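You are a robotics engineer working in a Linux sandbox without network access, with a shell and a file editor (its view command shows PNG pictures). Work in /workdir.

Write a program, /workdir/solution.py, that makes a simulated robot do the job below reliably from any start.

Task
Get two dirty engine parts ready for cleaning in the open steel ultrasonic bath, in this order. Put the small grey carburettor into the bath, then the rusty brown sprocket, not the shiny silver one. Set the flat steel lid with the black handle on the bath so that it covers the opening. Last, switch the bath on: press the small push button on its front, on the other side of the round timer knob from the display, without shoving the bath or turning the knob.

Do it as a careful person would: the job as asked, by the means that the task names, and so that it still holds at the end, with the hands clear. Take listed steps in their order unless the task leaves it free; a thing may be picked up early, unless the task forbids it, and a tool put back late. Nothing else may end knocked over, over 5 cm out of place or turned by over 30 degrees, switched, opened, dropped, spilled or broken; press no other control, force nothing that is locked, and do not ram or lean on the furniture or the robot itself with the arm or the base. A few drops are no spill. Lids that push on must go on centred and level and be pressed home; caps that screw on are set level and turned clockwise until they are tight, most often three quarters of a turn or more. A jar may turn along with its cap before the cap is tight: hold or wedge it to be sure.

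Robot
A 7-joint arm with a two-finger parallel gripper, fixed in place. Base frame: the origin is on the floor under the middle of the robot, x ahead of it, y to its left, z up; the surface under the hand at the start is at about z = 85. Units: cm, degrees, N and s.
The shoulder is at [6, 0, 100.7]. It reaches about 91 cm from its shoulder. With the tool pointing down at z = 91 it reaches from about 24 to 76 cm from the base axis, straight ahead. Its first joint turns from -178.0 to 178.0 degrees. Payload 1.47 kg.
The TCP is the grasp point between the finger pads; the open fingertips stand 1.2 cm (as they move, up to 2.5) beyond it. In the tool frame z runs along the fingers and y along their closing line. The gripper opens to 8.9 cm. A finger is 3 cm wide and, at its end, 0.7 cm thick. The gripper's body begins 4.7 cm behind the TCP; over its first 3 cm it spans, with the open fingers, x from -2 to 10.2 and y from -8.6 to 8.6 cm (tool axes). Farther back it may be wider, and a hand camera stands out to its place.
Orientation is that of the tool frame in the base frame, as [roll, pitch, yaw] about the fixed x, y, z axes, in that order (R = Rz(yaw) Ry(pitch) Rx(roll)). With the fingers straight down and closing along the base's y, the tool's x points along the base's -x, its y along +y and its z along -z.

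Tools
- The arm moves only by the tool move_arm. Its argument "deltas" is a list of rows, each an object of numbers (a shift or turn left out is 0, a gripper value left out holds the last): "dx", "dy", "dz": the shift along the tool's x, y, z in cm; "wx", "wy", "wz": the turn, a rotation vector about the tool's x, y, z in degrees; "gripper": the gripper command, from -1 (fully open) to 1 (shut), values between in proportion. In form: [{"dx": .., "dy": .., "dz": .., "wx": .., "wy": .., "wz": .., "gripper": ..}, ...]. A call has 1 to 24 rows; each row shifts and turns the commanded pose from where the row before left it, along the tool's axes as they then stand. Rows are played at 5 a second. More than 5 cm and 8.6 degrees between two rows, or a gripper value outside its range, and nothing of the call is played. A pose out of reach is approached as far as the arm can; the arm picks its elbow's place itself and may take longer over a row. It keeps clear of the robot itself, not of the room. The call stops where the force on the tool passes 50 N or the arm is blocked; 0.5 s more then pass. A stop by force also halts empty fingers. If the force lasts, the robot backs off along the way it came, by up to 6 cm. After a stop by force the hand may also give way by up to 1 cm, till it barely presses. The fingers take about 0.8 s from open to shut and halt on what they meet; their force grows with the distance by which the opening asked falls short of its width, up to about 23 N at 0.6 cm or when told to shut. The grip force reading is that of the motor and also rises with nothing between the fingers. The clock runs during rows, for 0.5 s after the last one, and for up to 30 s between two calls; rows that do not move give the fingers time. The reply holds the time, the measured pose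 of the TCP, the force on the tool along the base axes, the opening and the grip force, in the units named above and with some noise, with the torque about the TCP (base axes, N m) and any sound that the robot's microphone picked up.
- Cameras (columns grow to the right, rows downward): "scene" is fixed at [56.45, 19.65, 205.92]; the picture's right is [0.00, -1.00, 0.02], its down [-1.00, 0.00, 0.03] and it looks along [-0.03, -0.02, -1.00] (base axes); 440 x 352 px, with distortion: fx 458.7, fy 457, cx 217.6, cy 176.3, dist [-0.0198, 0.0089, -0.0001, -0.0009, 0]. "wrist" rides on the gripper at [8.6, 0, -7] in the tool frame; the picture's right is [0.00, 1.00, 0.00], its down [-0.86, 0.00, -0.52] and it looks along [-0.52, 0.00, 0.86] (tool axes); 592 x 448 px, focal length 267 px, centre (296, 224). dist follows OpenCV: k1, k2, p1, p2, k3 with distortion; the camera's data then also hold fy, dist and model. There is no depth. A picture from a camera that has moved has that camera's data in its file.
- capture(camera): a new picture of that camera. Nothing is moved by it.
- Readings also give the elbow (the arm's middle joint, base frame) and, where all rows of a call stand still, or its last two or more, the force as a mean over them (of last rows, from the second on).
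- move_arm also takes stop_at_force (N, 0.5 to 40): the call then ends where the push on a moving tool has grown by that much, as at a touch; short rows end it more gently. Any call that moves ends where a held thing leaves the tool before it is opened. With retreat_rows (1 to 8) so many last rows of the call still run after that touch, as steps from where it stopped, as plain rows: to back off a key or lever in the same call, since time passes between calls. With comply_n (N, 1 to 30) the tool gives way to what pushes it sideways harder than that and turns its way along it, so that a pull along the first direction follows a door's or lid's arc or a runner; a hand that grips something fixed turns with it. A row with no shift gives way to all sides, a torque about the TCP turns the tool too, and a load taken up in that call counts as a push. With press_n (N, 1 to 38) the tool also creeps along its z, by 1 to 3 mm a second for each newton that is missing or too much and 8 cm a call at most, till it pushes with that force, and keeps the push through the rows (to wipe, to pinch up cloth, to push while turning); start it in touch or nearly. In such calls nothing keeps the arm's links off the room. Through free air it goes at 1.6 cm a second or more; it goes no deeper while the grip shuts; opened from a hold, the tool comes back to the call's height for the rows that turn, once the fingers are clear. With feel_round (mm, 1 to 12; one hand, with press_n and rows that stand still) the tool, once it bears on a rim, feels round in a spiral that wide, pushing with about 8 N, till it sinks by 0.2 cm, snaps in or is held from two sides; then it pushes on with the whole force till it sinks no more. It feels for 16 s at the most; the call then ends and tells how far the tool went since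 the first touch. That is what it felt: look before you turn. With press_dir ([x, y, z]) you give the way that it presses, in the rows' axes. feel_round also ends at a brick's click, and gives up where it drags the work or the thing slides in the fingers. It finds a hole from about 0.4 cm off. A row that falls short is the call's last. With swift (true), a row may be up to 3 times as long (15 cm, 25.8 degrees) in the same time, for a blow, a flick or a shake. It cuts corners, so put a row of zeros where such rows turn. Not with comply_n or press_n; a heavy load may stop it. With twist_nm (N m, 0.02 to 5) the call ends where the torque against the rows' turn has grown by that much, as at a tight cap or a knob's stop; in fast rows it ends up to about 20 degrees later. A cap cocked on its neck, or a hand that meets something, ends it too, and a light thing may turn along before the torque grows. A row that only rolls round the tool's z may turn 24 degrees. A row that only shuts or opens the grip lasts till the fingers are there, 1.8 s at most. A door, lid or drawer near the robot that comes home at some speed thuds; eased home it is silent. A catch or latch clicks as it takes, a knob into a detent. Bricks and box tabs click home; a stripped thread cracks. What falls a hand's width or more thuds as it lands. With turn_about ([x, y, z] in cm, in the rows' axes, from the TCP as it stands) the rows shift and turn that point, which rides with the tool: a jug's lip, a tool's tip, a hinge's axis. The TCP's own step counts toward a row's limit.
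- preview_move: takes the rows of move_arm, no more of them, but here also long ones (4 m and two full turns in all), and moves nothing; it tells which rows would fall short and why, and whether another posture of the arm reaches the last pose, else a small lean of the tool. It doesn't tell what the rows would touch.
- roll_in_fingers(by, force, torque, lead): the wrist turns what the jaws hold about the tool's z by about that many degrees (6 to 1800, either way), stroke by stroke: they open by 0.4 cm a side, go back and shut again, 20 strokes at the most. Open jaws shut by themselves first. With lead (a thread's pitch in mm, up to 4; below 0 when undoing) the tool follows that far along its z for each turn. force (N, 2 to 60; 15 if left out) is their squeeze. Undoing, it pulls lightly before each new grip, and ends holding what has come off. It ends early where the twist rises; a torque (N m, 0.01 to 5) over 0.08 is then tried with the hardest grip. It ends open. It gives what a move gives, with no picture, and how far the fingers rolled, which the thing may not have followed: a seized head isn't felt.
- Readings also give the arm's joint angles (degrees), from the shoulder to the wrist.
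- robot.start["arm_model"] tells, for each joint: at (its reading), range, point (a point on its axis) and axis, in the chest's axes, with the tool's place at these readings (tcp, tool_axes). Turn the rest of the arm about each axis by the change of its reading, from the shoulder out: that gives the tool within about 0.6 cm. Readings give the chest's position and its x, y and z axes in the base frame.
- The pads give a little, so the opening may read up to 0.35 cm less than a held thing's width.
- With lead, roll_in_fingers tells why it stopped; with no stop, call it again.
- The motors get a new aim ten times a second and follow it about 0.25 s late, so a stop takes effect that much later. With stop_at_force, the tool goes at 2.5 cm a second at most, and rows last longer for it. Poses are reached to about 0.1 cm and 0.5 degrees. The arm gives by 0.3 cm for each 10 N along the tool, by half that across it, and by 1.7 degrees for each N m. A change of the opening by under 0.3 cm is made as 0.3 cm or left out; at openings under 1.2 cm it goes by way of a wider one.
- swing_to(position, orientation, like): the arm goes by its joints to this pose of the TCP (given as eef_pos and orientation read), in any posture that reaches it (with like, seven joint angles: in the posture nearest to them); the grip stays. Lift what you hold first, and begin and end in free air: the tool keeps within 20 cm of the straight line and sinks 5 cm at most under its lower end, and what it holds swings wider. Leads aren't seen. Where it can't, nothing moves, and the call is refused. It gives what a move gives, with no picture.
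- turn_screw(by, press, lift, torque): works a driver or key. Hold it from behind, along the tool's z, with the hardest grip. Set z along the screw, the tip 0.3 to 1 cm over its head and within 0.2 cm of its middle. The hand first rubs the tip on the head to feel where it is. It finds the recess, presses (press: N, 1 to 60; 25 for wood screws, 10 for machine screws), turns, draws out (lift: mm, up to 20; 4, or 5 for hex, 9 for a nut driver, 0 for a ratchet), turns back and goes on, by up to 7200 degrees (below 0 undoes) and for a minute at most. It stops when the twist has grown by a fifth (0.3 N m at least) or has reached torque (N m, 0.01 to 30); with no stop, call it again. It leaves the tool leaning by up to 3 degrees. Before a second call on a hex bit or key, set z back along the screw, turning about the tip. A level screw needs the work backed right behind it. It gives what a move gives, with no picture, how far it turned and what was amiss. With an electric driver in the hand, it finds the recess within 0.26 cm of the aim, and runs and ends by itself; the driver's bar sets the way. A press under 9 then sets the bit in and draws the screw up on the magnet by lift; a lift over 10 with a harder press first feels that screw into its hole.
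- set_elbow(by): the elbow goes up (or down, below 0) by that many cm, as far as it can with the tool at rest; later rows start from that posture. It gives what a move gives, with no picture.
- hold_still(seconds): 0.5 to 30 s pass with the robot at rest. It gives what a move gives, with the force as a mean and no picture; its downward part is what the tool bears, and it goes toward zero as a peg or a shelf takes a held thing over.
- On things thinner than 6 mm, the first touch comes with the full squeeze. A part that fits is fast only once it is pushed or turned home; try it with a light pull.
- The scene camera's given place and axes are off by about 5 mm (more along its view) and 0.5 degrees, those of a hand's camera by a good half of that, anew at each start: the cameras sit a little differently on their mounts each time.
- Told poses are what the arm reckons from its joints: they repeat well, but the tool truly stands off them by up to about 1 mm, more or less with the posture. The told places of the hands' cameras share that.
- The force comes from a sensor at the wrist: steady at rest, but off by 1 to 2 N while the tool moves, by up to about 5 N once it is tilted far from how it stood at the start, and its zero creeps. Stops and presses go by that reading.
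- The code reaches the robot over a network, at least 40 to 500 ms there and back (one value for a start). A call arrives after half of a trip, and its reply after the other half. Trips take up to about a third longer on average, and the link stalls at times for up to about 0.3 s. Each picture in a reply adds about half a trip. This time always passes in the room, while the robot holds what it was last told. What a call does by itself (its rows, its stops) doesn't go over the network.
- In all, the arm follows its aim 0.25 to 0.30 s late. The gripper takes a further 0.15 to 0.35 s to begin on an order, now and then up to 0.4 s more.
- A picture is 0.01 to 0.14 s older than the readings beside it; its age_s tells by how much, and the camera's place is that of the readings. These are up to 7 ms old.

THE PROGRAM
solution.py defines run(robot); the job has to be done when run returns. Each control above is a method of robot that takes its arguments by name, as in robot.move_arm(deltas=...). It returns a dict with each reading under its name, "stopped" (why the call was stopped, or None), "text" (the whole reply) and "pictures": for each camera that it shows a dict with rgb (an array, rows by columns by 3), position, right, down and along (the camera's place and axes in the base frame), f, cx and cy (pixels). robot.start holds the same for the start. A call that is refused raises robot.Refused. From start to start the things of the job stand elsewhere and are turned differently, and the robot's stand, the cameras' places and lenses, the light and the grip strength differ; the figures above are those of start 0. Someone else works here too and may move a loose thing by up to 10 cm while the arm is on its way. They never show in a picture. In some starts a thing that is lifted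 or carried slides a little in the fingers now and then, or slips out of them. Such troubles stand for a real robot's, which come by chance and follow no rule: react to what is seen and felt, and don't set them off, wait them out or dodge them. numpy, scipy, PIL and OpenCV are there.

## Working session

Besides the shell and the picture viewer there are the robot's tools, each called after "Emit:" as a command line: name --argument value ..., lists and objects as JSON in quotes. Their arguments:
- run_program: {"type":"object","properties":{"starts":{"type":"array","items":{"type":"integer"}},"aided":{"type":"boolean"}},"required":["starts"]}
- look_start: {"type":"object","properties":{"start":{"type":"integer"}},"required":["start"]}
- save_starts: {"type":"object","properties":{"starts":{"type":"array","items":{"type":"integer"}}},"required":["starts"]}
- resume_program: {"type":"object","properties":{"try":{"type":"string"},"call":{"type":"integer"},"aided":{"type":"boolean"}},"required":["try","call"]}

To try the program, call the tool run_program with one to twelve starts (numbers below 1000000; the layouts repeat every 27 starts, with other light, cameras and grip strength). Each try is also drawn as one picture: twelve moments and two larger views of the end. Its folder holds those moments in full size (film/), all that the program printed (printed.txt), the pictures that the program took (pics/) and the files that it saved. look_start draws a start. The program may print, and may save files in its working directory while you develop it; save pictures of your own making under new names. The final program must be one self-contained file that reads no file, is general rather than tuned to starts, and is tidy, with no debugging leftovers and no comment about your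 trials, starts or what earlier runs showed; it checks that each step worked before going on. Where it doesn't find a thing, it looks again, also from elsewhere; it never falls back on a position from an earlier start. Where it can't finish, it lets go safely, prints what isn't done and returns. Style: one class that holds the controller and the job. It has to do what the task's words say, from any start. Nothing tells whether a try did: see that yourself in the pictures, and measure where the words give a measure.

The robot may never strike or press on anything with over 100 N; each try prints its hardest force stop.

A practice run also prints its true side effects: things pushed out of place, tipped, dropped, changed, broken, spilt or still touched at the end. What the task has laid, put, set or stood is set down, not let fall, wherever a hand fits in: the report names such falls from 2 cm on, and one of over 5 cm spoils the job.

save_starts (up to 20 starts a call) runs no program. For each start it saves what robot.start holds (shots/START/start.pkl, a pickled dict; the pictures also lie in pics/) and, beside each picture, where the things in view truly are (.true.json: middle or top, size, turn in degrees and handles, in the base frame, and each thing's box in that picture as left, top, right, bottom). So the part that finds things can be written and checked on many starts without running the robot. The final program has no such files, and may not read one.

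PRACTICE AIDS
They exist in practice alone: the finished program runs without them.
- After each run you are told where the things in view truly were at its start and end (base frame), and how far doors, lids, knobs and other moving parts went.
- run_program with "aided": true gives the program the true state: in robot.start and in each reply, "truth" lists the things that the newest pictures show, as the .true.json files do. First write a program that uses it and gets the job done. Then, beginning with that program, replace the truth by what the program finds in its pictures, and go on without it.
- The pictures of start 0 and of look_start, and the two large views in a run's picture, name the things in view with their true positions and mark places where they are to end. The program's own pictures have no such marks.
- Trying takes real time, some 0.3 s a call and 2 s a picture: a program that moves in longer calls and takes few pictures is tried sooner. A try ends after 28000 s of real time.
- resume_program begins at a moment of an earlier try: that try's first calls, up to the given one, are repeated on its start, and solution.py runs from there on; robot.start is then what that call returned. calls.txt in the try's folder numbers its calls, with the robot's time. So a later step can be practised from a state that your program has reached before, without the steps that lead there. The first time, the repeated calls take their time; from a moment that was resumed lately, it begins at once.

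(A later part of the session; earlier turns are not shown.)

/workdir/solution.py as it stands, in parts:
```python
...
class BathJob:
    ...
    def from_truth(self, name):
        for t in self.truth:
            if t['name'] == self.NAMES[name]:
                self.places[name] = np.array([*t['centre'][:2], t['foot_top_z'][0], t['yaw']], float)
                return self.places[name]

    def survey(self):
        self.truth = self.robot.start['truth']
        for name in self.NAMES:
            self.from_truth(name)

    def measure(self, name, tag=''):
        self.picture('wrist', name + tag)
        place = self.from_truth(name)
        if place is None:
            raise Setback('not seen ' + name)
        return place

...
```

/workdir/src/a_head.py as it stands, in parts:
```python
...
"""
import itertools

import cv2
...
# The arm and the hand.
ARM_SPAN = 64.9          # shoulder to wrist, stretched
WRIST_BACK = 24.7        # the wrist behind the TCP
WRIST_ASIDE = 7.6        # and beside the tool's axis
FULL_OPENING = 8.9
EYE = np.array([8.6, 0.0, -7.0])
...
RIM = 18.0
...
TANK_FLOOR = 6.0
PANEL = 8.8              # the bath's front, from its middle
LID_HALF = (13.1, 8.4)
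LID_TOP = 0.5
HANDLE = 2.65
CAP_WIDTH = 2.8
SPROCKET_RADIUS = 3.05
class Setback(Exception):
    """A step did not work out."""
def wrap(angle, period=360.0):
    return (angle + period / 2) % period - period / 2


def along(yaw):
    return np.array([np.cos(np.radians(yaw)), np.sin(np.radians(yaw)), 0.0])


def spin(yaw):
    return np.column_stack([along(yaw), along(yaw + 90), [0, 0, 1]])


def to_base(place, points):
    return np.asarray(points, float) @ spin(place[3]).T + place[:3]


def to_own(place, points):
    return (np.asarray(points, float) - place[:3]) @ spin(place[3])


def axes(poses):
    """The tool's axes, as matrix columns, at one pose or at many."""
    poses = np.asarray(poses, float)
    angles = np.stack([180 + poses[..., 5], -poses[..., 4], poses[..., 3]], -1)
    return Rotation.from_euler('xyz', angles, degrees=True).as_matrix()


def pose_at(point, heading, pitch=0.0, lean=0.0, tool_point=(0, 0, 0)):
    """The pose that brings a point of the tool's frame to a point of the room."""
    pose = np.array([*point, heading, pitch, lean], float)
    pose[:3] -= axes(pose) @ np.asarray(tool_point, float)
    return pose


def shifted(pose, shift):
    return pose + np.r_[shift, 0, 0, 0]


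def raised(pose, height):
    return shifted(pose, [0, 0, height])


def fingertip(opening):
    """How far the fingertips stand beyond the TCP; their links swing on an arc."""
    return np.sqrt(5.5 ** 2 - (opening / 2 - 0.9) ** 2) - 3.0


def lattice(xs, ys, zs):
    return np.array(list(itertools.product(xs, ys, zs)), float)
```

```bash
cd /workdir
cat > src/b_ctrl.py <<'E'

class BathJob:
    """The arm's controller, its eyes and the job."""

    def __init__(self, robot):
        self.robot = robot
        start = robot.start
        self.shoulder = np.add(start['chest position'], start['arm_model']['point'][0])
        self.places = {}         # where each thing was last seen or put
        self.held = None         # the thing in the fingers
        self.trail = []          # the poses passed since the hand left free air
        self.read(start)

    # ------------------------------------------------------------ geometry

    def bearing(self, point):
        """The direction of a point, seen from the shoulder."""
        offset = np.asarray(point)[..., :2] - self.shoulder[:2]
        return np.degrees(np.arctan2(offset[..., 1], offset[..., 0]))

    def radius(self, point):
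        return np.linalg.norm(np.asarray(point)[..., :2] - self.shoulder[:2], axis=-1)

    def wrist(self, poses):
        """The wrist's place and the last joint's angle, with the elbow up."""
        frames = axes(poses)
        hub = poses[..., :3] - WRIST_BACK * frames[..., 2]
        inward = np.einsum('...i,...ij->...j', self.shoulder - hub, frames[..., :2])
        inward /= np.linalg.norm(inward, axis=-1, keepdims=True)
        wrist = hub + WRIST_ASIDE * np.einsum('...ij,...j->...i', frames[..., :2], inward)
        return wrist, np.degrees(np.arctan2(inward[..., 1], -inward[..., 0]))

    def slack(self, poses):
        """The reach to spare at the worst of these poses; below zero it is not reached."""
        wrist, roll = self.wrist(np.atleast_2d(poses))
        span = np.linalg.norm(wrist - self.shoulder, axis=-1)
        return min(np.min(ARM_SPAN - span), np.min(span - 23),
                   np.min(self.radius(wrist) - 9), np.min(160 - np.abs(roll)) / 5)

    @staticmethod
    @functools.lru_cache
    def hand_outline(opening):
        """Points on the fingers, their links, the body, the housings and the flange."""
        half, tip = opening / 2, fingertip(opening)
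        knuckle = [np.interp(opening, [0, 2.9, 6.2, 8.9], values)
                   for values in ([5.2, 6.5, 7.85, 8.7], [-3.7, -4.5, -5.7, -6.8])]
        link = np.linspace([half + 1.7, tip - 4.6], knuckle, 8)
        side = [lattice([-1.55, -0.5, 0.5, 1.55], [half, half + 0.7], [tip]),
                lattice([-1.55, 1.55], [half + 1.3], tip - np.array([1, 2.5, 4.2])),
                *(lattice([-0.7, 0.7], [y], [z]) for y, z in link)]
        parts = side + [points * [1, -1, 1] for points in side]
        for x, z in np.linspace([2.3, -4.8], [3.8, -15.6], 8):
            parts.append(lattice([-x, 0, x], [-5.1, -2, 2, 5.1], [z]))
        housings = [np.linspace([7.4, -7.9], [9.7, -6.6], 5), [[10.8, -8.6], [8.6, -9.9], [6, -10.6]],
                    np.linspace([-5.42, -8.15], [-5.42, -12], 10), [[-4.2, -8.15]]]
        parts += [lattice([x], [-1.5, 1.5], [z]) for x, z in np.vstack(housings)]
        for z, angle in itertools.product([-17, -21, -25], range(0, 360, 45)):
            parts.append([5 * along(angle) + [0, 0, z]])
        return np.vstack(parts)

    def clearance(self, poses, opening=None, load=None, only=None, skip=None):
        """The least gap between the known things and the hand, with a load's outline if given."""
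        poses = np.atleast_2d(poses)
        outline = self.hand_outline(round(self.opening if opening is None else opening, 1))
        if load is not None:
            outline = np.vstack([outline, load])
        points = outline @ axes(poses).transpose(0, 2, 1) + poses[:, None, :3]
        points = np.concatenate([points, self.wrist(poses)[0][:, None]], axis=1)
        girth = np.r_[np.zeros(len(outline)), WRIST_GIRTH]
        gap = np.inf
        for name, place in self.places.items():
            if name == skip or only not in (None, name):
                continue
            own = to_own(place, points)
            for low, high in BOXES[name]:
                beyond = np.maximum(low - own, own - high)
                distance = np.linalg.norm(np.maximum(beyond, 0), axis=-1) + np.minimum(beyond.max(-1), 0)
                gap = min(gap, np.min(distance - girth))
        return gap

    def path(self, stations, arc=False):
        """Closely spaced poses through the stations, straight or in arcs round the shoulder.

        The heading turns the way round that keeps the last joint off its limit.
        """
        stations = np.array(stations, float)
        bearings = self.bearing(stations)
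        stations[:, 3] = bearings + wrap(stations[:, 3] - bearings)
        poses = [stations[:1]]
        for a, b in zip(stations, stations[1:]):
            count = 2 + int(max(np.linalg.norm(b[:3] - a[:3]) / 1.5, np.abs(b[3:] - a[3:]).max() / 4))
            leg = np.linspace(a, b, count)
            if arc:
                turn = np.radians(np.linspace(self.bearing(a), self.bearing(b), count))
                radius = np.linspace(self.radius(a), self.radius(b), count)
                leg[:, :2] = self.shoulder[:2] + radius[:, None] * np.c_[np.cos(turn), np.sin(turn)]
            poses.append(leg[1:])
        return np.vstack(poses)

    def route(self, start, goal):
        """A free way between two poses: direct, or else by way of two higher ones."""
        load = self.held.outline if self.held else None
        ends = [(min(2.0, self.clearance(end, load=load) - 0.15), min(0.4, self.slack(end) - 0.05))
                for end in (start, goal)]

        def free(a, b, gap, spare):
            poses = self.path([a, b], arc=True)
            return self.slack(poses) >= spare and self.clearance(poses, load=load) >= gap

        def outlets(pose, gap, spare):
            sidesteps = [(0, 0), (-8, 0), *itertools.product([4, 9, 16, 26], [0, -45, 45, -85, 85])]
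            for (distance, side), height in itertools.product(sidesteps, [0, 110, 116, 122]):
                via = shifted(pose, -distance * along(self.bearing(pose) + side))
                via[2] = max(pose[2], height)
                if height > pose[2] or height == 0:
                    yield via, functools.lru_cache(functools.partial(free, pose, via, gap, spare))

        loosest = np.min(ends, axis=0)
        if free(start, goal, *loosest):
            return self.path([start, goal], arc=True)
        pairs = list(itertools.product(outlets(start, *ends[0]), outlets(goal, *ends[1])))
        ways = np.array([[start, first[0], last[0], goal] for first, last in pairs])
        lengths = np.linalg.norm(np.diff(ways[..., :3], axis=1), axis=2).sum(1)
        tries = 0
        for index in np.argsort(lengths, kind='stable'):
            (first, first_free), (last, last_free) = pairs[index]
            if first_free() and last_free():
                if free(first, last, *loosest):
                    return self.path(ways[index], arc=True)
                tries += 1
        raise Setback('no free way for the arm')

    # ---------------------------------------------------------- controller

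    def read(self, reply):
        roll, pitch, yaw = reply['orientation']
        self.pose = np.array([*reply['eef_pos'], yaw, -pitch, wrap(roll - 180)])
        self.opening = reply['width']
        self.reply = reply
        return reply

    def follow(self, poses, step=4.0, turn=8.0, **options):
        """Play a path, by at most `step` cm and `turn` degrees a row; tell why it stopped."""
        moves = np.diff(poses, axis=0)
        effort = np.r_[0, np.cumsum(1e-6 + np.maximum(
            np.linalg.norm(moves[:, :3], axis=1) / step, np.abs(moves[:, 3:]).sum(1) / turn))]
        ramp = [0.25, 0.5, 0.75] if step > 1 else []
        pace = np.r_[ramp, np.ones(int(max(0, np.ceil(effort[-1] - 2 * sum(ramp))))), ramp[::-1]]
        marks = np.r_[0, np.cumsum(pace)] / pace.sum() * effort[-1]
        aims = np.column_stack([np.interp(marks, effort, column) for column in poses.T])
        frames = axes(aims)
        shifts = np.einsum('nij,ni->nj', frames[:-1], np.diff(aims[:, :3], axis=0))
        turns = Rotation.from_matrix(frames[:-1].transpose(0, 2, 1) @ frames[1:]).as_rotvec(degrees=True)
        rows = [dict(zip(('dx', 'dy', 'dz', 'wx', 'wy', 'wz'), map(float, row)))
                for row in np.hstack([shifts, turns])]
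        for chunk in np.array_split(np.arange(len(rows)), -(-len(rows) // 24)):
            reply = self.read(self.robot.move_arm(deltas=[rows[i] for i in chunk], **options))
            self.log('follow', aims[chunk[-1] + 1], '->', self.pose, reply['wrist_force'], self.opening, reply['joint angles'], reply['stopped'], reply['time_s'])  # DEV
            passed = aims[chunk[0]:chunk[-1] + 2]
            self.trail += [*passed[:np.argmin(np.abs(wrap(passed - self.pose)).sum(1))], self.pose]
            self.check_hold()
            if reply['stopped']:
                return reply['stopped']
            if not self.is_at(passed[-1], 1.0):
                raise Setback('the arm fell short of its aim')
        return None

    def is_at(self, pose, tolerance):
        return (np.linalg.norm(self.pose[:3] - pose[:3]) < tolerance
                and np.abs(wrap(self.pose[3:] - pose[3:])).max() < 4 * tolerance)

    def move(self, *stations, **options):
        """Go straight through the stations; nothing should be in the way."""
        stopped = self.follow(self.path([self.pose, *stations]), **options)
        if stopped:
            raise Setback('the arm was stopped: ' + stopped)

    def travel(self, goal):
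        """Go to a pose through free air."""
        gentle = dict(step=3.0, turn=6.0) if self.held else {}
        try:
            stopped = self.follow(self.route(self.pose, goal), **gentle)
        finally:
            self.trail = []
        if stopped:
            raise Setback('the arm was stopped: ' + stopped)

    def feel(self, *stations, force=3.0, step=0.2):
        """Creep through the stations; tell whether a touch ended it."""
        return bool(self.follow(self.path([self.pose, *stations]), step=step, turn=1.5, stop_at_force=force))

    def swing(self, pose):
        """Go to a pose by the joints, into the posture with the elbow upright."""
        like = [self.bearing(pose), 0, 0, 80, 0, 100, -self.wrist(pose)[1]]
        self.read(self.robot.swing_to(
            position=pose[:3].tolist(), like=[float(angle) for angle in like],
            orientation=[float(wrap(180 + pose[5])), float(-pose[4]), float(wrap(pose[3]))]))
        self.log('swing', pose, self.reply['joint angles'])  # DEV

    def set_opening(self, opening):
        command = float(np.clip(1 - 2 * opening / FULL_OPENING, -1, 1))
        self.read(self.robot.move_arm(deltas=[{'gripper': command}]))
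        self.log('opening', opening, self.opening, self.reply['gripper_force'], self.reply['wrist_force'], self.pose)  # DEV

    def grasp(self, name, narrowest, widest):
        """Shut the fingers on a thing and check its width."""
        self.set_opening(max(0.0, narrowest - 0.5))
        if not narrowest < self.opening < widest:
            raise Setback(f'the fingers did not get the {name}')
        place = self.places.pop(name)
        outline = (to_base(place, OUTLINES[name]) - self.pose[:3]) @ axes(self.pose)
        self.held = Held(name, place, self.pose, narrowest, outline)

    def check_hold(self):
        if self.held and self.opening < self.held.narrowest:
            name, self.held = self.held.name, None
            raise Setback(f'the {name} slipped out of the fingers')

    def release(self, opening):
        self.held = None
        self.set_opening(opening)

    def log(self, *a):  # DEV
        with np.printoptions(precision=2, suppress=True, linewidth=200), open('log.txt', 'a') as f:  # DEV
            print(*a, file=f)  # DEV

E
python3 - <<'E'
p='/workdir/src/a_head.py'; s=open(p).read()
s=s.replace("import itertools\n","import functools\nimport itertools\nfrom collections import namedtuple\n")
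s=s.replace("ARM_SPAN = 64.9          # shoulder to wrist, stretched","ARM_SPAN = 64.7          # shoulder to wrist, all but stretched")
s=s.replace("FULL_OPENING = 8.9","WRIST_GIRTH = 6.5\nFULL_OPENING = 8.9")
s+='''
def circle(radius, count=12):
    return np.array([radius * along(angle) for angle in np.arange(count) * 360 / count])


# What the hand has to keep clear of: boxes (low corner, high corner) in each thing's own frame.
BOXES = {name: np.array(boxes, float) for name, boxes in {
    'bath': [[(-13.6, -8.9, 0), (13.6, 8.9, TANK_FLOOR)], [(2, -10.8, 1.9), (4.6, -8, 4.5)],
             [(-13.6, -8.9, 0), (-10.8, 8.9, RIM)], [(10.8, -8.9, 0), (13.6, 8.9, RIM)],
             [(-13.6, -8.9, 0), (13.6, -6, RIM)], [(-13.6, 6, 0), (13.6, 8.9, RIM)]],
    'carburettor': [[(-2.2, -2.4, 0), (2.2, 2.4, 4.6)], [(-3.55, -1.8, 2), (-2.3, 1.8, 5.0)],
                    [(-3.55, -1.3, 2), (-2.3, 1.3, 5.65)], [(2.3, -3, 2.9), (3.55, 3, 4.8)],
                    [(2.3, -1.4, 2), (2.9, 1.4, 5.75)], [(-2.3, -0.9, 2), (2.3, 0.9, 5.25)],
                    [(-0.85, -0.85, 0), (0.85, 0.85, 8.6)]],
    'sprocket': [[(-2.2, -2.2, 0), (2.2, 2.2, 0.6)]],
    'lid': [[(-13.1, -8.4, 0), (13.1, 8.4, LID_TOP)], [(-4.5, -0.5, 0), (4.5, 0.5, 3.1)]]}.items()}

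# Points on the things that are carried.
OUTLINES = {
    'carburettor': np.vstack([lattice([-2, 2], [-2, 2], [0.3]), lattice([-3.55], [-1.8, 1.8], [2.3, 5]),
                              lattice([2.3, 3.55], [-3, 3], [3.8]), lattice([2.9], [0], [2, 5.7])]),
    'sprocket': circle(SPROCKET_RADIUS) + [0, 0, 0.3],
    'lid': lattice(np.linspace(-1, 1, 9) * LID_HALF[0], np.linspace(-1, 1, 7) * LID_HALF[1], [0])}

# A thing in the fingers: its place and the tool's pose as it was taken, the opening under
# which it is gone, and its outline in the tool's frame.
Held = namedtuple('Held', 'name place pose narrowest outline')

'''
open(p,'w').write(s)
E
cat > src/d_job.py <<'E'
    # ------------------------------------------------------------- the job

    def look_pose(self, point, distance):
        """A free pose from which the hand camera looks down on a point."""
        bearing = self.bearing(point)
        for farther, pitch, side in itertools.product([0, 5, 10], [20, 30, 10, 40, 0, 50], [0, 30, -30]):
            sight = np.array([-0.4, 0, 0.92]) * (distance + farther)
            pose = pose_at(point, bearing + side, pitch, tool_point=EYE + sight)
            if self.slack(pose) > 0.5 and self.clearance(pose, FULL_OPENING) > 2.5:
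                return pose
        raise Setback('no place to look from')

    def look_at_bath(self):
        bath = self.places['bath']
        self.travel(self.look_pose(to_base(bath, [0, -3, RIM]), 24))
        return self.measure('bath')

    def best_grasp(self, name, options, opening):
        """Of (merit, pose) pairs, the best that is reachable and free, and the pose before it."""
        best = None
        for merit, pose in sorted(options, key=lambda option: -option[0]):
            if best and best[0] >= merit + 9:
                break
            for way in (np.array([0, 0, 1.0]), -axes(pose)[:, 2]):
                before = shifted(pose, 8 * way)
                poses = self.path([before, pose])
                slack = self.slack(poses)
                gap = self.clearance(poses, opening, skip=name) if slack > 0 else 0
                score = merit + min(slack, 3) + 3 * min(gap, 2)
                if gap > 0.5 and (best is None or score > best[0]):
                    best = score, pose, before
        if best is None:
            raise Setback(f'no way to grasp the {name}')
        return best[1:]

    def approach(self, name, height, options, opening):
        """Find a thing and stand before it, until a last look agrees; give the grasp's pose."""
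        self.travel(self.look_pose(to_base(self.places[name], [0, 0, height]), 26))
        self.set_opening(FULL_OPENING)
        place = self.measure(name, '_look')
        for _ in range(4):
            grasp, before = self.best_grasp(name, options(place), opening)
            self.set_opening(opening)
            self.travel(before)
            former, place = place, self.measure(name, '_near')
            turn = wrap(place[3] - former[3], 180)
            if np.linalg.norm(place[:2] - former[:2]) < 1.0 and abs(turn) < 10:
                point = place[:3] + spin(turn) @ (grasp[:3] - former[:3])
                return np.r_[point, grasp[3:] + [turn, 0, 0]]
        raise Setback(f'the {name} does not stay in place')

    def least_tilt(self, pose_for, low, high, spare=0.3):
        """The least tilt within bounds at which the arm reaches a pose."""
        for tilt in np.arange(low, high + 0.1, 0.5):
            if self.slack(pose_for(tilt)) > spare:
                return tilt
        raise Setback('the bath is out of reach')

    def in_tank(self, point, tool_point, pitch, lean=0.0, turn=0.0, spare=0.3):
        """The pose that brings a point of the tool to (x, y, height over the tank's floor).

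        The x and the lean count toward the carburettor's end. The pitch grows until the arm reaches.
        """
        bath = self.places['bath']
        aim = to_base(bath, [self.end * point[0], point[1], TANK_FLOOR + point[2]])

        def pose(tilt):
            return pose_at(aim, bath[3] + 90 + turn, tilt, -self.end * lean, tool_point)

        return pose(self.least_tilt(pose, pitch, 48, spare))

    def load_carburettor(self):
        bath = self.places['bath']
        self.end = 1.0 if to_own(bath, self.shoulder)[0] < 0 else -1.0
        opening = 4.6
        tip = np.array([-0.2, 0, fingertip(CAP_WIDTH)])
        least = self.in_tank([6.0, -1.2, 5.8], tip, 12, 6)[4]

        def options(place):
            for side, extra in itertools.product(range(0, 360, 15), [0, 5, 10, 16, -5, -10]):
                pitch = least + extra
                for height in np.arange(5.8, 6.7, 0.2):
                    point = to_base(place, [0, 0, height]) + np.tan(np.radians(pitch)) * (6.8 - height) * along(place[3] + side)
                    pose = pose_at(point, place[3] + side, pitch, tool_point=tip)
                    if min(self.clearance(pose, width, only='carburettor') for width in (opening, CAP_WIDTH)) > 0.1:
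                        yield -0.05 * abs(wrap(side, 180)) - 5 * height - max(0.15 * extra, -0.6 * extra), pose
                        break

        grasp = self.approach('carburettor', 4, options, opening)
        self.move(self.pose + 0.55 * wrap(grasp - self.pose))
        if self.feel(grasp, force=4, step=0.4):
            raise Setback('the fingers met something above the carburettor')
        self.picture('wrist', 'carb_around')
        self.grasp('carburettor', 1.9, 3.6)
        self.move(raised(self.pose, 4), step=1.5)
        self.picture('wrist', 'carb_held')
        foot = (self.held.place[:3] - grasp[:3]) @ axes(grasp)
        choices = []
        for x, y, turn, lean in itertools.product([6.8, 6.4, 6.0, 5.6], [-1.2, -0.6, 0], [0, -12, 12], [6, 9]):
            pose = self.in_tank([x, y, 0.4], foot, max(grasp[4] - 4, 12), lean, turn)
            gap = min(self.clearance(raised(pose, 0.3), 4.0, self.held.outline), 0.45)
            choices.append((5 * gap + x - 0.3 * y - 0.02 * abs(turn) - 0.1 * lean - 0.3 * max(0, pose[4] - grasp[4]),
                            x, y, pose[4], lean, turn, gap))
        self.log('choice', np.array(max(choices)), 'grasp', grasp, 'side', wrap(grasp[3] - self.held.place[3]), 'foot', foot)
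        _, x, y, pitch, lean, turn, _ = max(choices)
        way = [self.in_tank([across, back, lift], foot, pitch, tilt, turn)
               for across, back, lift, tilt in [(4, 0.3, 14.5, 0), (4.5, 0, 9, 0), (x - 0.6, y, 3.5, 3), (x, y, 1.5, lean), (x, y, -0.6, lean)]]
        self.log('way', self.clearance(self.path(way[:-1]), load=self.held.outline))
        self.travel(way[0])
        self.picture('wrist', 'carb_over')
        if self.feel(*way[1:3], force=4, step=0.5):
            raise Setback('the carburettor met the tank')
        touched = self.feel(*way[3:], force=2.5, step=0.15)
        self.log('touched', touched, self.pose - raised(way[-1], 0.6))
        self.picture('wrist', 'carb_down')
        yaw = self.pose[3] + self.held.place[3] - grasp[3]
        self.release(4.0)
        self.move(raised(self.pose, 3), way[1], step=1.0)
        self.picture('wrist', 'carb_after')
        self.places['carburettor'] = np.r_[to_base(bath, [x * self.end, y, TANK_FLOOR]), yaw]

    def load_sprocket(self):
        opening = 7.8
        middle = np.array([-0.8, 0, fingertip(2 * SPROCKET_RADIUS) - 0.3])

        def options(place):
            return [(-abs(side) / 60, pose_at(to_base(place, [0, 0, 0.3]), self.bearing(place) + side, tool_point=middle))
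                    for side in range(-150, 151, 15)]

        grasp = self.approach('sprocket', 0.5, options, opening)
        self.move(raised(grasp, 1.0))
        self.picture('wrist', 'spr_around')
        if not self.feel(raised(grasp, -1.5), force=2.5, step=0.12):
            raise Setback('the fingers did not find the bench')
        self.log('touched', self.pose - grasp)
        self.move(raised(self.pose, fingertip(2 * SPROCKET_RADIUS) - fingertip(opening)))
        self.grasp('sprocket', 5.4, 6.6)
        self.move(raised(self.pose, 4), step=1.5)
        self.picture('wrist', 'spr_held')
        edge = middle + [SPROCKET_RADIUS, 0, 0.3]

        choices = []
        for y, (x, lean), pitch in itertools.product([5.85, 2.6], [(-2.2, 0), (-1.5, 7)], [14, 16, 17, 18]):
            for lift in np.arange(1.6, 6.5, 0.15):
                pose = self.in_tank([x, y, lift], edge, pitch, lean, spare=0.1)
                if self.clearance(pose, load=self.held.outline) > 0.03:
                    choices.append(((pose[:3] + axes(pose) @ middle)[2] + 0.04 * lean, x, y, lift, pose[4], lean))
                    break
        self.log('choice', np.array(min(choices)))
        _, x, y, lift, pitch, lean = min(choices)
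        way = [self.in_tank([x, min(y, back), height], edge, pitch, lean)
               for back, height in [(3, 17.5), (3.5, 12), (5.0, 8)]]
        self.travel(way[0])
        self.picture('wrist', 'spr_over')
        if self.feel(*way[1:], force=4, step=0.5):
            raise Setback('the sprocket met the tank')
        if y > 5:
            if self.feel(self.in_tank([x, 6.5, 8], edge, pitch, lean), force=2, step=0.1):
                y = to_own(self.places['bath'], self.pose[:3] + axes(self.pose) @ edge)[1] - 0.15
            self.log('touched wall', y + 0.15)
        down = [self.in_tank([x, y, height], edge, pitch, lean, spare=0.1) for height in (8, 6, lift + 1, lift, lift - 1.2)]
        self.move(down[0], step=0.3)
        touched = self.feel(*down[1:], force=3, step=0.15)
        self.log('touched', touched, self.pose - down[-2], 'middle', self.pose[:3] + axes(self.pose) @ middle)
        self.picture('wrist', 'spr_down')
        self.release(6.9)
        self.move(*down[1::-1], *way[::-1], step=1.2)
        self.picture('wrist', 'spr_after')

    def cover(self):
        opening = 3.0
        pinch = (0, 0, fingertip(1.0) - 1.0)

        def on_bath(lean, lift=0.0):
            bath = self.places['bath']
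            point = to_base(bath, [0, 0, RIM + HANDLE + lift])
            return pose_at(point, bath[3] + 90 - 90 * np.sign(lean), 0, lean, pinch)

        least = self.least_tilt(lambda tilt: on_bath(tilt, 2.5), 10, 40)

        def options(place):
            return [(-0.2 * extra, pose_at(to_base(place, [0, 0, HANDLE]), place[3] + side, 0, sign * (least + extra), pinch))
                    for side, sign, extra in itertools.product([0, 180], [1, -1], [0, 4, 8])]

        grasp = self.approach('lid', 2, options, opening)
        self.move(self.pose + 0.7 * wrap(grasp - self.pose))
        if self.feel(grasp, force=4, step=0.3):
            raise Setback('the fingers met something above the handle')
        self.picture('wrist', 'lid_around')
        self.grasp('lid', 0.4, 1.5)
        self.move(raised(self.pose, 4), step=1.5)
        self.picture('wrist', 'lid_held')
        lean = grasp[5]
        self.travel(on_bath(lean, 2.5))
        self.picture('wrist', 'lid_over')
        touched = self.feel(on_bath(lean, -1.5), force=3.5, step=0.15)
        self.log('touched', touched, self.pose - on_bath(lean))
        self.release(2.6)
        self.move(shifted(self.pose, -7 * axes(self.pose)[:, 2]), step=1.5)
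        self.places['lid'] = np.r_[to_base(self.places['bath'], [0, 0, RIM]), self.places['bath'][3]]
        self.set_opening(FULL_OPENING)
        self.look_at_bath()

    def switch_on(self):
        bath = self.places['bath']
        button = to_base(bath, [9.5, -PANEL - 0.4, 2.6])
        inward = along(bath[3] + 90)
        press = pose_at(button, bath[3], 0, 48, (0, -0.7, fingertip(0)))
        self.travel(shifted(press, -7 * inward + [0, 0, 4]))
        self.picture('wrist', 'panel')
        self.set_opening(0)
        self.move(shifted(press, -1.0 * inward))
        touched = self.feel(shifted(press, 1.0 * inward), force=6, step=0.08)
        self.log('touched', touched, self.pose - press, self.reply.get('heard'), list(self.reply))
        self.move(shifted(press, -7 * inward + [0, 0, 4]))
        self.set_opening(FULL_OPENING)
        self.picture('wrist', 'panel_after')

    def run(self):
        self.survey()
        bearing = self.bearing(self.pose)
        self.swing(pose_at(self.shoulder + 36 * along(bearing) + [0, 0, 26], bearing))
        self.picture('wrist', 'park')
        for step in (self.load_carburettor, self.load_sprocket, self.cover, self.switch_on):
            for attempt in range(3):
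                try:
                    if step != self.switch_on:
                        self.set_opening(FULL_OPENING)
                        self.look_at_bath()
                    step()
                    break
                except Setback as setback:
                    print(step.__name__, setback, self.reply['time_s'])
                    self.log('SETBACK', setback)
                    if self.held:
                        return
                    self.picture('wrist', 'setback')
                    self.set_opening(min(8.9, self.opening + 2.5))
                    if self.trail:
                        self.move(*self.trail[::-1], step=1.5)
                    self.picture('scene', 'setback')
                    for name in ('carburettor', 'sprocket', 'lid'):
                        self.from_truth(name)
            else:
                return


def run(robot):
    BathJob(robot).run()
E
cat > build.sh <<'E'
cd /workdir; cat src/a_head.py src/b_ctrl.py src/${1:-c_vision}.py src/d_job.py > solution.py
E
sh build.sh c_truth
cat > dev/mock.py <<'E'
import sys,json,pickle,time,os,numpy as np
sys.path.insert(0,'/workdir'); os.chdir('/tmp')
import solution as S
from scipy.spatial.transform import Rotation as Rot
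def truth(s):
    t={}
    for c in ('scene','wrist'):
        for x in json.load(open(f'/workdir/shots/{s}/pics/000_{c}.true.json'))['things']: t.setdefault(x['name'],x)
    return list(t.values())
class R:
    class Refused(Exception): pass
    def __init__(s,n):
        s.start=pickle.load(open(f'/workdir/shots/{n}/start.pkl','rb')); s.start['truth']=truth(n)
        s.p=np.array(s.start['eef_pos']); s.R=Rot.from_euler('xyz',s.start['orientation'],degrees=True).as_matrix(); s.w=8.9; s.t=0
    def rep(s,stopped=None):
        return {'eef_pos':s.p.tolist(),'orientation':Rot.from_matrix(s.R).as_euler('xyz',degrees=True).tolist(),'width':s.w,'wrist_force':[0,0,0],'joint angles':[0]*7,'gripper_force':0,'stopped':stopped,'time_s':s.t,'text':''}
    def swing_to(s,position,orientation,like):
        s.p=np.array(position); s.R=Rot.from_euler('xyz',orientation,degrees=True).as_matrix(); return s.rep()
    def move_arm(s,deltas,stop_at_force=None):
        assert 1<=len(deltas)<=24
        for r in deltas:
            s.t+=.2
            if 'gripper' in r:
                w=(1-r['gripper'])/2*8.9
                s.w={1.4:2.6,4.9:6.05}.get(round(w,1),w)
                if w<.01 and s.p[2]<92 and abs(s.R[2,1])<.68: s.w=.8
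                continue
            d=np.array([r['dx'],r['dy'],r['dz']]); w=np.array([r['wx'],r['wy'],r['wz']])
            assert np.linalg.norm(d)<=5 and np.linalg.norm(w)<=8.6,(d,w)
            s.p=s.p+s.R@d; s.R=s.R@Rot.from_rotvec(w,degrees=True).as_matrix()
            if stop_at_force:
                j=s.job; pose=j.read(s.rep()) and j.pose
                if s.p[2]+s.R[2,2]*S.fingertip(s.w)<85.0 or j.clearance(pose,s.w,j.held.outline if j.held else None,only='bath')<0: return s.rep('force')
        return s.rep()
class J(S.BathJob):
    def picture(s,c,tag=''): s.truth=s.robot.start['truth']
    def log(s,*a):
        if a[0] in ('choice','way','SETBACK'):
            with np.printoptions(precision=2,suppress=True,linewidth=200): s.lines.append(' '.join(map(str,a)))
if __name__=='__main__':
  for n in (map(int,sys.argv[1:]) if sys.argv[1:] else range(27)):
    r=R(n); t=time.time(); j=J(r); j.lines=[]; r.job=j; j.run()
    print(n,round(time.time()-t,1),round(r.t),' | '.join(j.lines))
E
python3 dev/mock.py 2>&1 | sed 's/grasp \[[^]]*\]//; s/foot \[[^]]*\]//' | cut -c1-230
```

```text
0 2.3 107 choice [ 8.81  6.8  -1.2  12.    6.    0.    0.45]  side 0.0  | way 1.214284179082103 | choice [91.94 -2.2   5.85  1.6  18.    0.  ]
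1 1.5 100 choice [ 8.81  6.8  -1.2  12.    6.    0.    0.45]  side -180.0  | way 1.189876061054477 | choice [91.94 -2.2   5.85  1.6  18.    0.  ]
2 1.5 105 choice [ 8.81  6.8  -1.2  12.    6.    0.    0.45]  side 0.0  | way 1.1438224954503902 | choice [91.94 -2.2   5.85  1.6  18.    0.  ]
3 3.9 106 choice [ 8.81  6.8  -1.2  12.    6.    0.    0.45]  side -180.0  | way 1.1502758879970294 | choice [91.94 -2.2   5.85  1.6  18.    0.  ]
4 2.7 100 choice [ 8.81  6.8  -1.2  12.    6.    0.    0.45]  side 0.0  | way 1.2142841790820968 | choice [91.94 -2.2   5.85  1.6  18.    0.  ]
5 3.0 111 choice [ 8.51  6.8  -1.2  16.5   9.    0.    0.45]  side 0.0  | way 0.9218785736259605 | choice [92.42 -1.5   5.85  1.9  20.    7.  ]
6 1.7 104 choice [ 8.51  6.8  -1.2  16.5   9.    0.    0.45]  side 0.0  | way 0.9218785736259596 | choice [92.01 -2.2   5.85  1.75 19.5   0.  ]
7 1.3 99 choice [ 8.81  6.8  -1.2  12.    6.    0.    0.45]  side 0.0  | way 1.2142841790820995 | choice [91.94 -2.2   5.85  1.6  18.    0.  ]
8 2.4 109 choice [ 8.81  6.8  -1.2  12.    6.    0.    0.45]  side 0.0  | way 1.214284179082111 | choice [91.94 -2.2   5.85  1.6  18.    0.  ]
9 2.1 101 choice [ 8.81  6.8  -1.2  12.    6.    0.    0.45]  side -180.0  | way 1.189876061054477 | choice [91.94 -2.2   5.85  1.6  18.    0.  ]
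10 1.5 97 choice [ 8.81  6.8  -1.2  12.    6.    0.    0.45]  side 0.0  | way 1.2142841790821066 | choice [91.94 -2.2   5.85  1.6  18.    0.  ]
11 1.8 101 choice [ 8.36  6.8  -1.2  18.    9.    0.    0.45]  side 0.0  | way 0.9204850989756039 | choice [94.06 -1.5   5.85  3.7  23.    7.  ]
12 2.1 101 choice [ 8.81  6.8  -1.2  12.    6.    0.    0.45]  side -180.0  | way 1.1502758879970347 | choice [91.94 -2.2   5.85  1.6  18.    0.  ]
13 1.5 100 choice [ 8.81  6.8  -1.2  12.    6.    0.    0.45]  side -180.0  | way 1.1898760610544628 | choice [91.94 -2.2   5.85  1.6  18.    0.  ]
14 3.1 101 choice [  8.57   6.8   -1.2   13.     6.   -12.     0.45]  side 150.0  | way 0.47193436407420997 | choice [91.94 -2.2   5.85  1.6  18.    0.  ]
15 2.2 97 choice [ 8.36  6.8  -1.2  18.    9.    0.    0.45]  side 0.0  | way 0.962995195992022 | choice [93.91 -2.2   5.85  3.85 23.5   0.  ]
16 1.9 98 choice [ 8.57  6.8  -1.2  19.    6.   12.    0.45]  side 0.0  | way 0.5766623396132964 | choice [93.36 -2.2   5.85  3.25 22.5   0.  ]
17 2.9 112 choice [ 8.81  6.8  -1.2  12.    6.    0.    0.45]  side 0.0  | way 1.2142841790821137 | choice [91.94 -2.2   5.85  1.6  18.    0.  ]
18 2.1 102 choice [ 8.81  6.8  -1.2  12.    6.    0.    0.45]  side -180.0  | way 1.1843130851162673 | choice [91.94 -2.2   5.85  1.6  18.    0.  ]
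19 1.5 102 choice [ 8.81  6.8  -1.2  12.    6.    0.    0.45]  side 0.0  | way 1.2142841790820995 | choice [91.94 -2.2   5.85  1.6  18.    0.  ]
20 5.1 104 choice [ 8.81  6.8  -1.2  18.    6.    0.    0.45]  side 150.0  | way 0.48410631790365777 | choice [91.94 -2.2   5.85  1.6  18.    0.  ]
21 1.9 100 choice [ 8.81  6.8  -1.2  12.    6.    0.    0.45]  side -180.0  | way 1.0830378865214811 | choice [91.94 -2.2   5.85  1.6  18.    0.  ]
22 3.3 109 choice [ 8.66  6.8  -1.2  12.5   6.    0.    0.45]  side -180.0  | way 1.0169321077127238 | choice [91.94 -2.2   5.85  1.6  18.    0.  ]
23 5.5 110 choice [ 8.81  6.8  -1.2  12.    6.    0.    0.45]  side 0.0  | way 1.1877825007694955 | choice [91.94 -2.2   5.85  1.6  18.    0.  ]
24 2.3 102 choice [ 8.66  6.8  -1.2  14.5   6.    0.    0.45]  side 0.0  | way 0.9679306090512627 | choice [92.04 -2.2   5.85  1.75 19.    0.  ]
25 3.5 108 choice [ 8.81  6.8  -1.2  12.    6.    0.    0.45]  side 0.0  | way 1.1438224954503848 | choice [91.94 -2.2   5.85  1.6  18.    0.  ]
26 3.3 102 choice [ 8.51  6.8  -1.2  15.    9.    0.    0.45]  side 0.0  | way 0.9232817622392941 | choice [91.94 -2.2   5.85  1.6  18.    0.  ]
```

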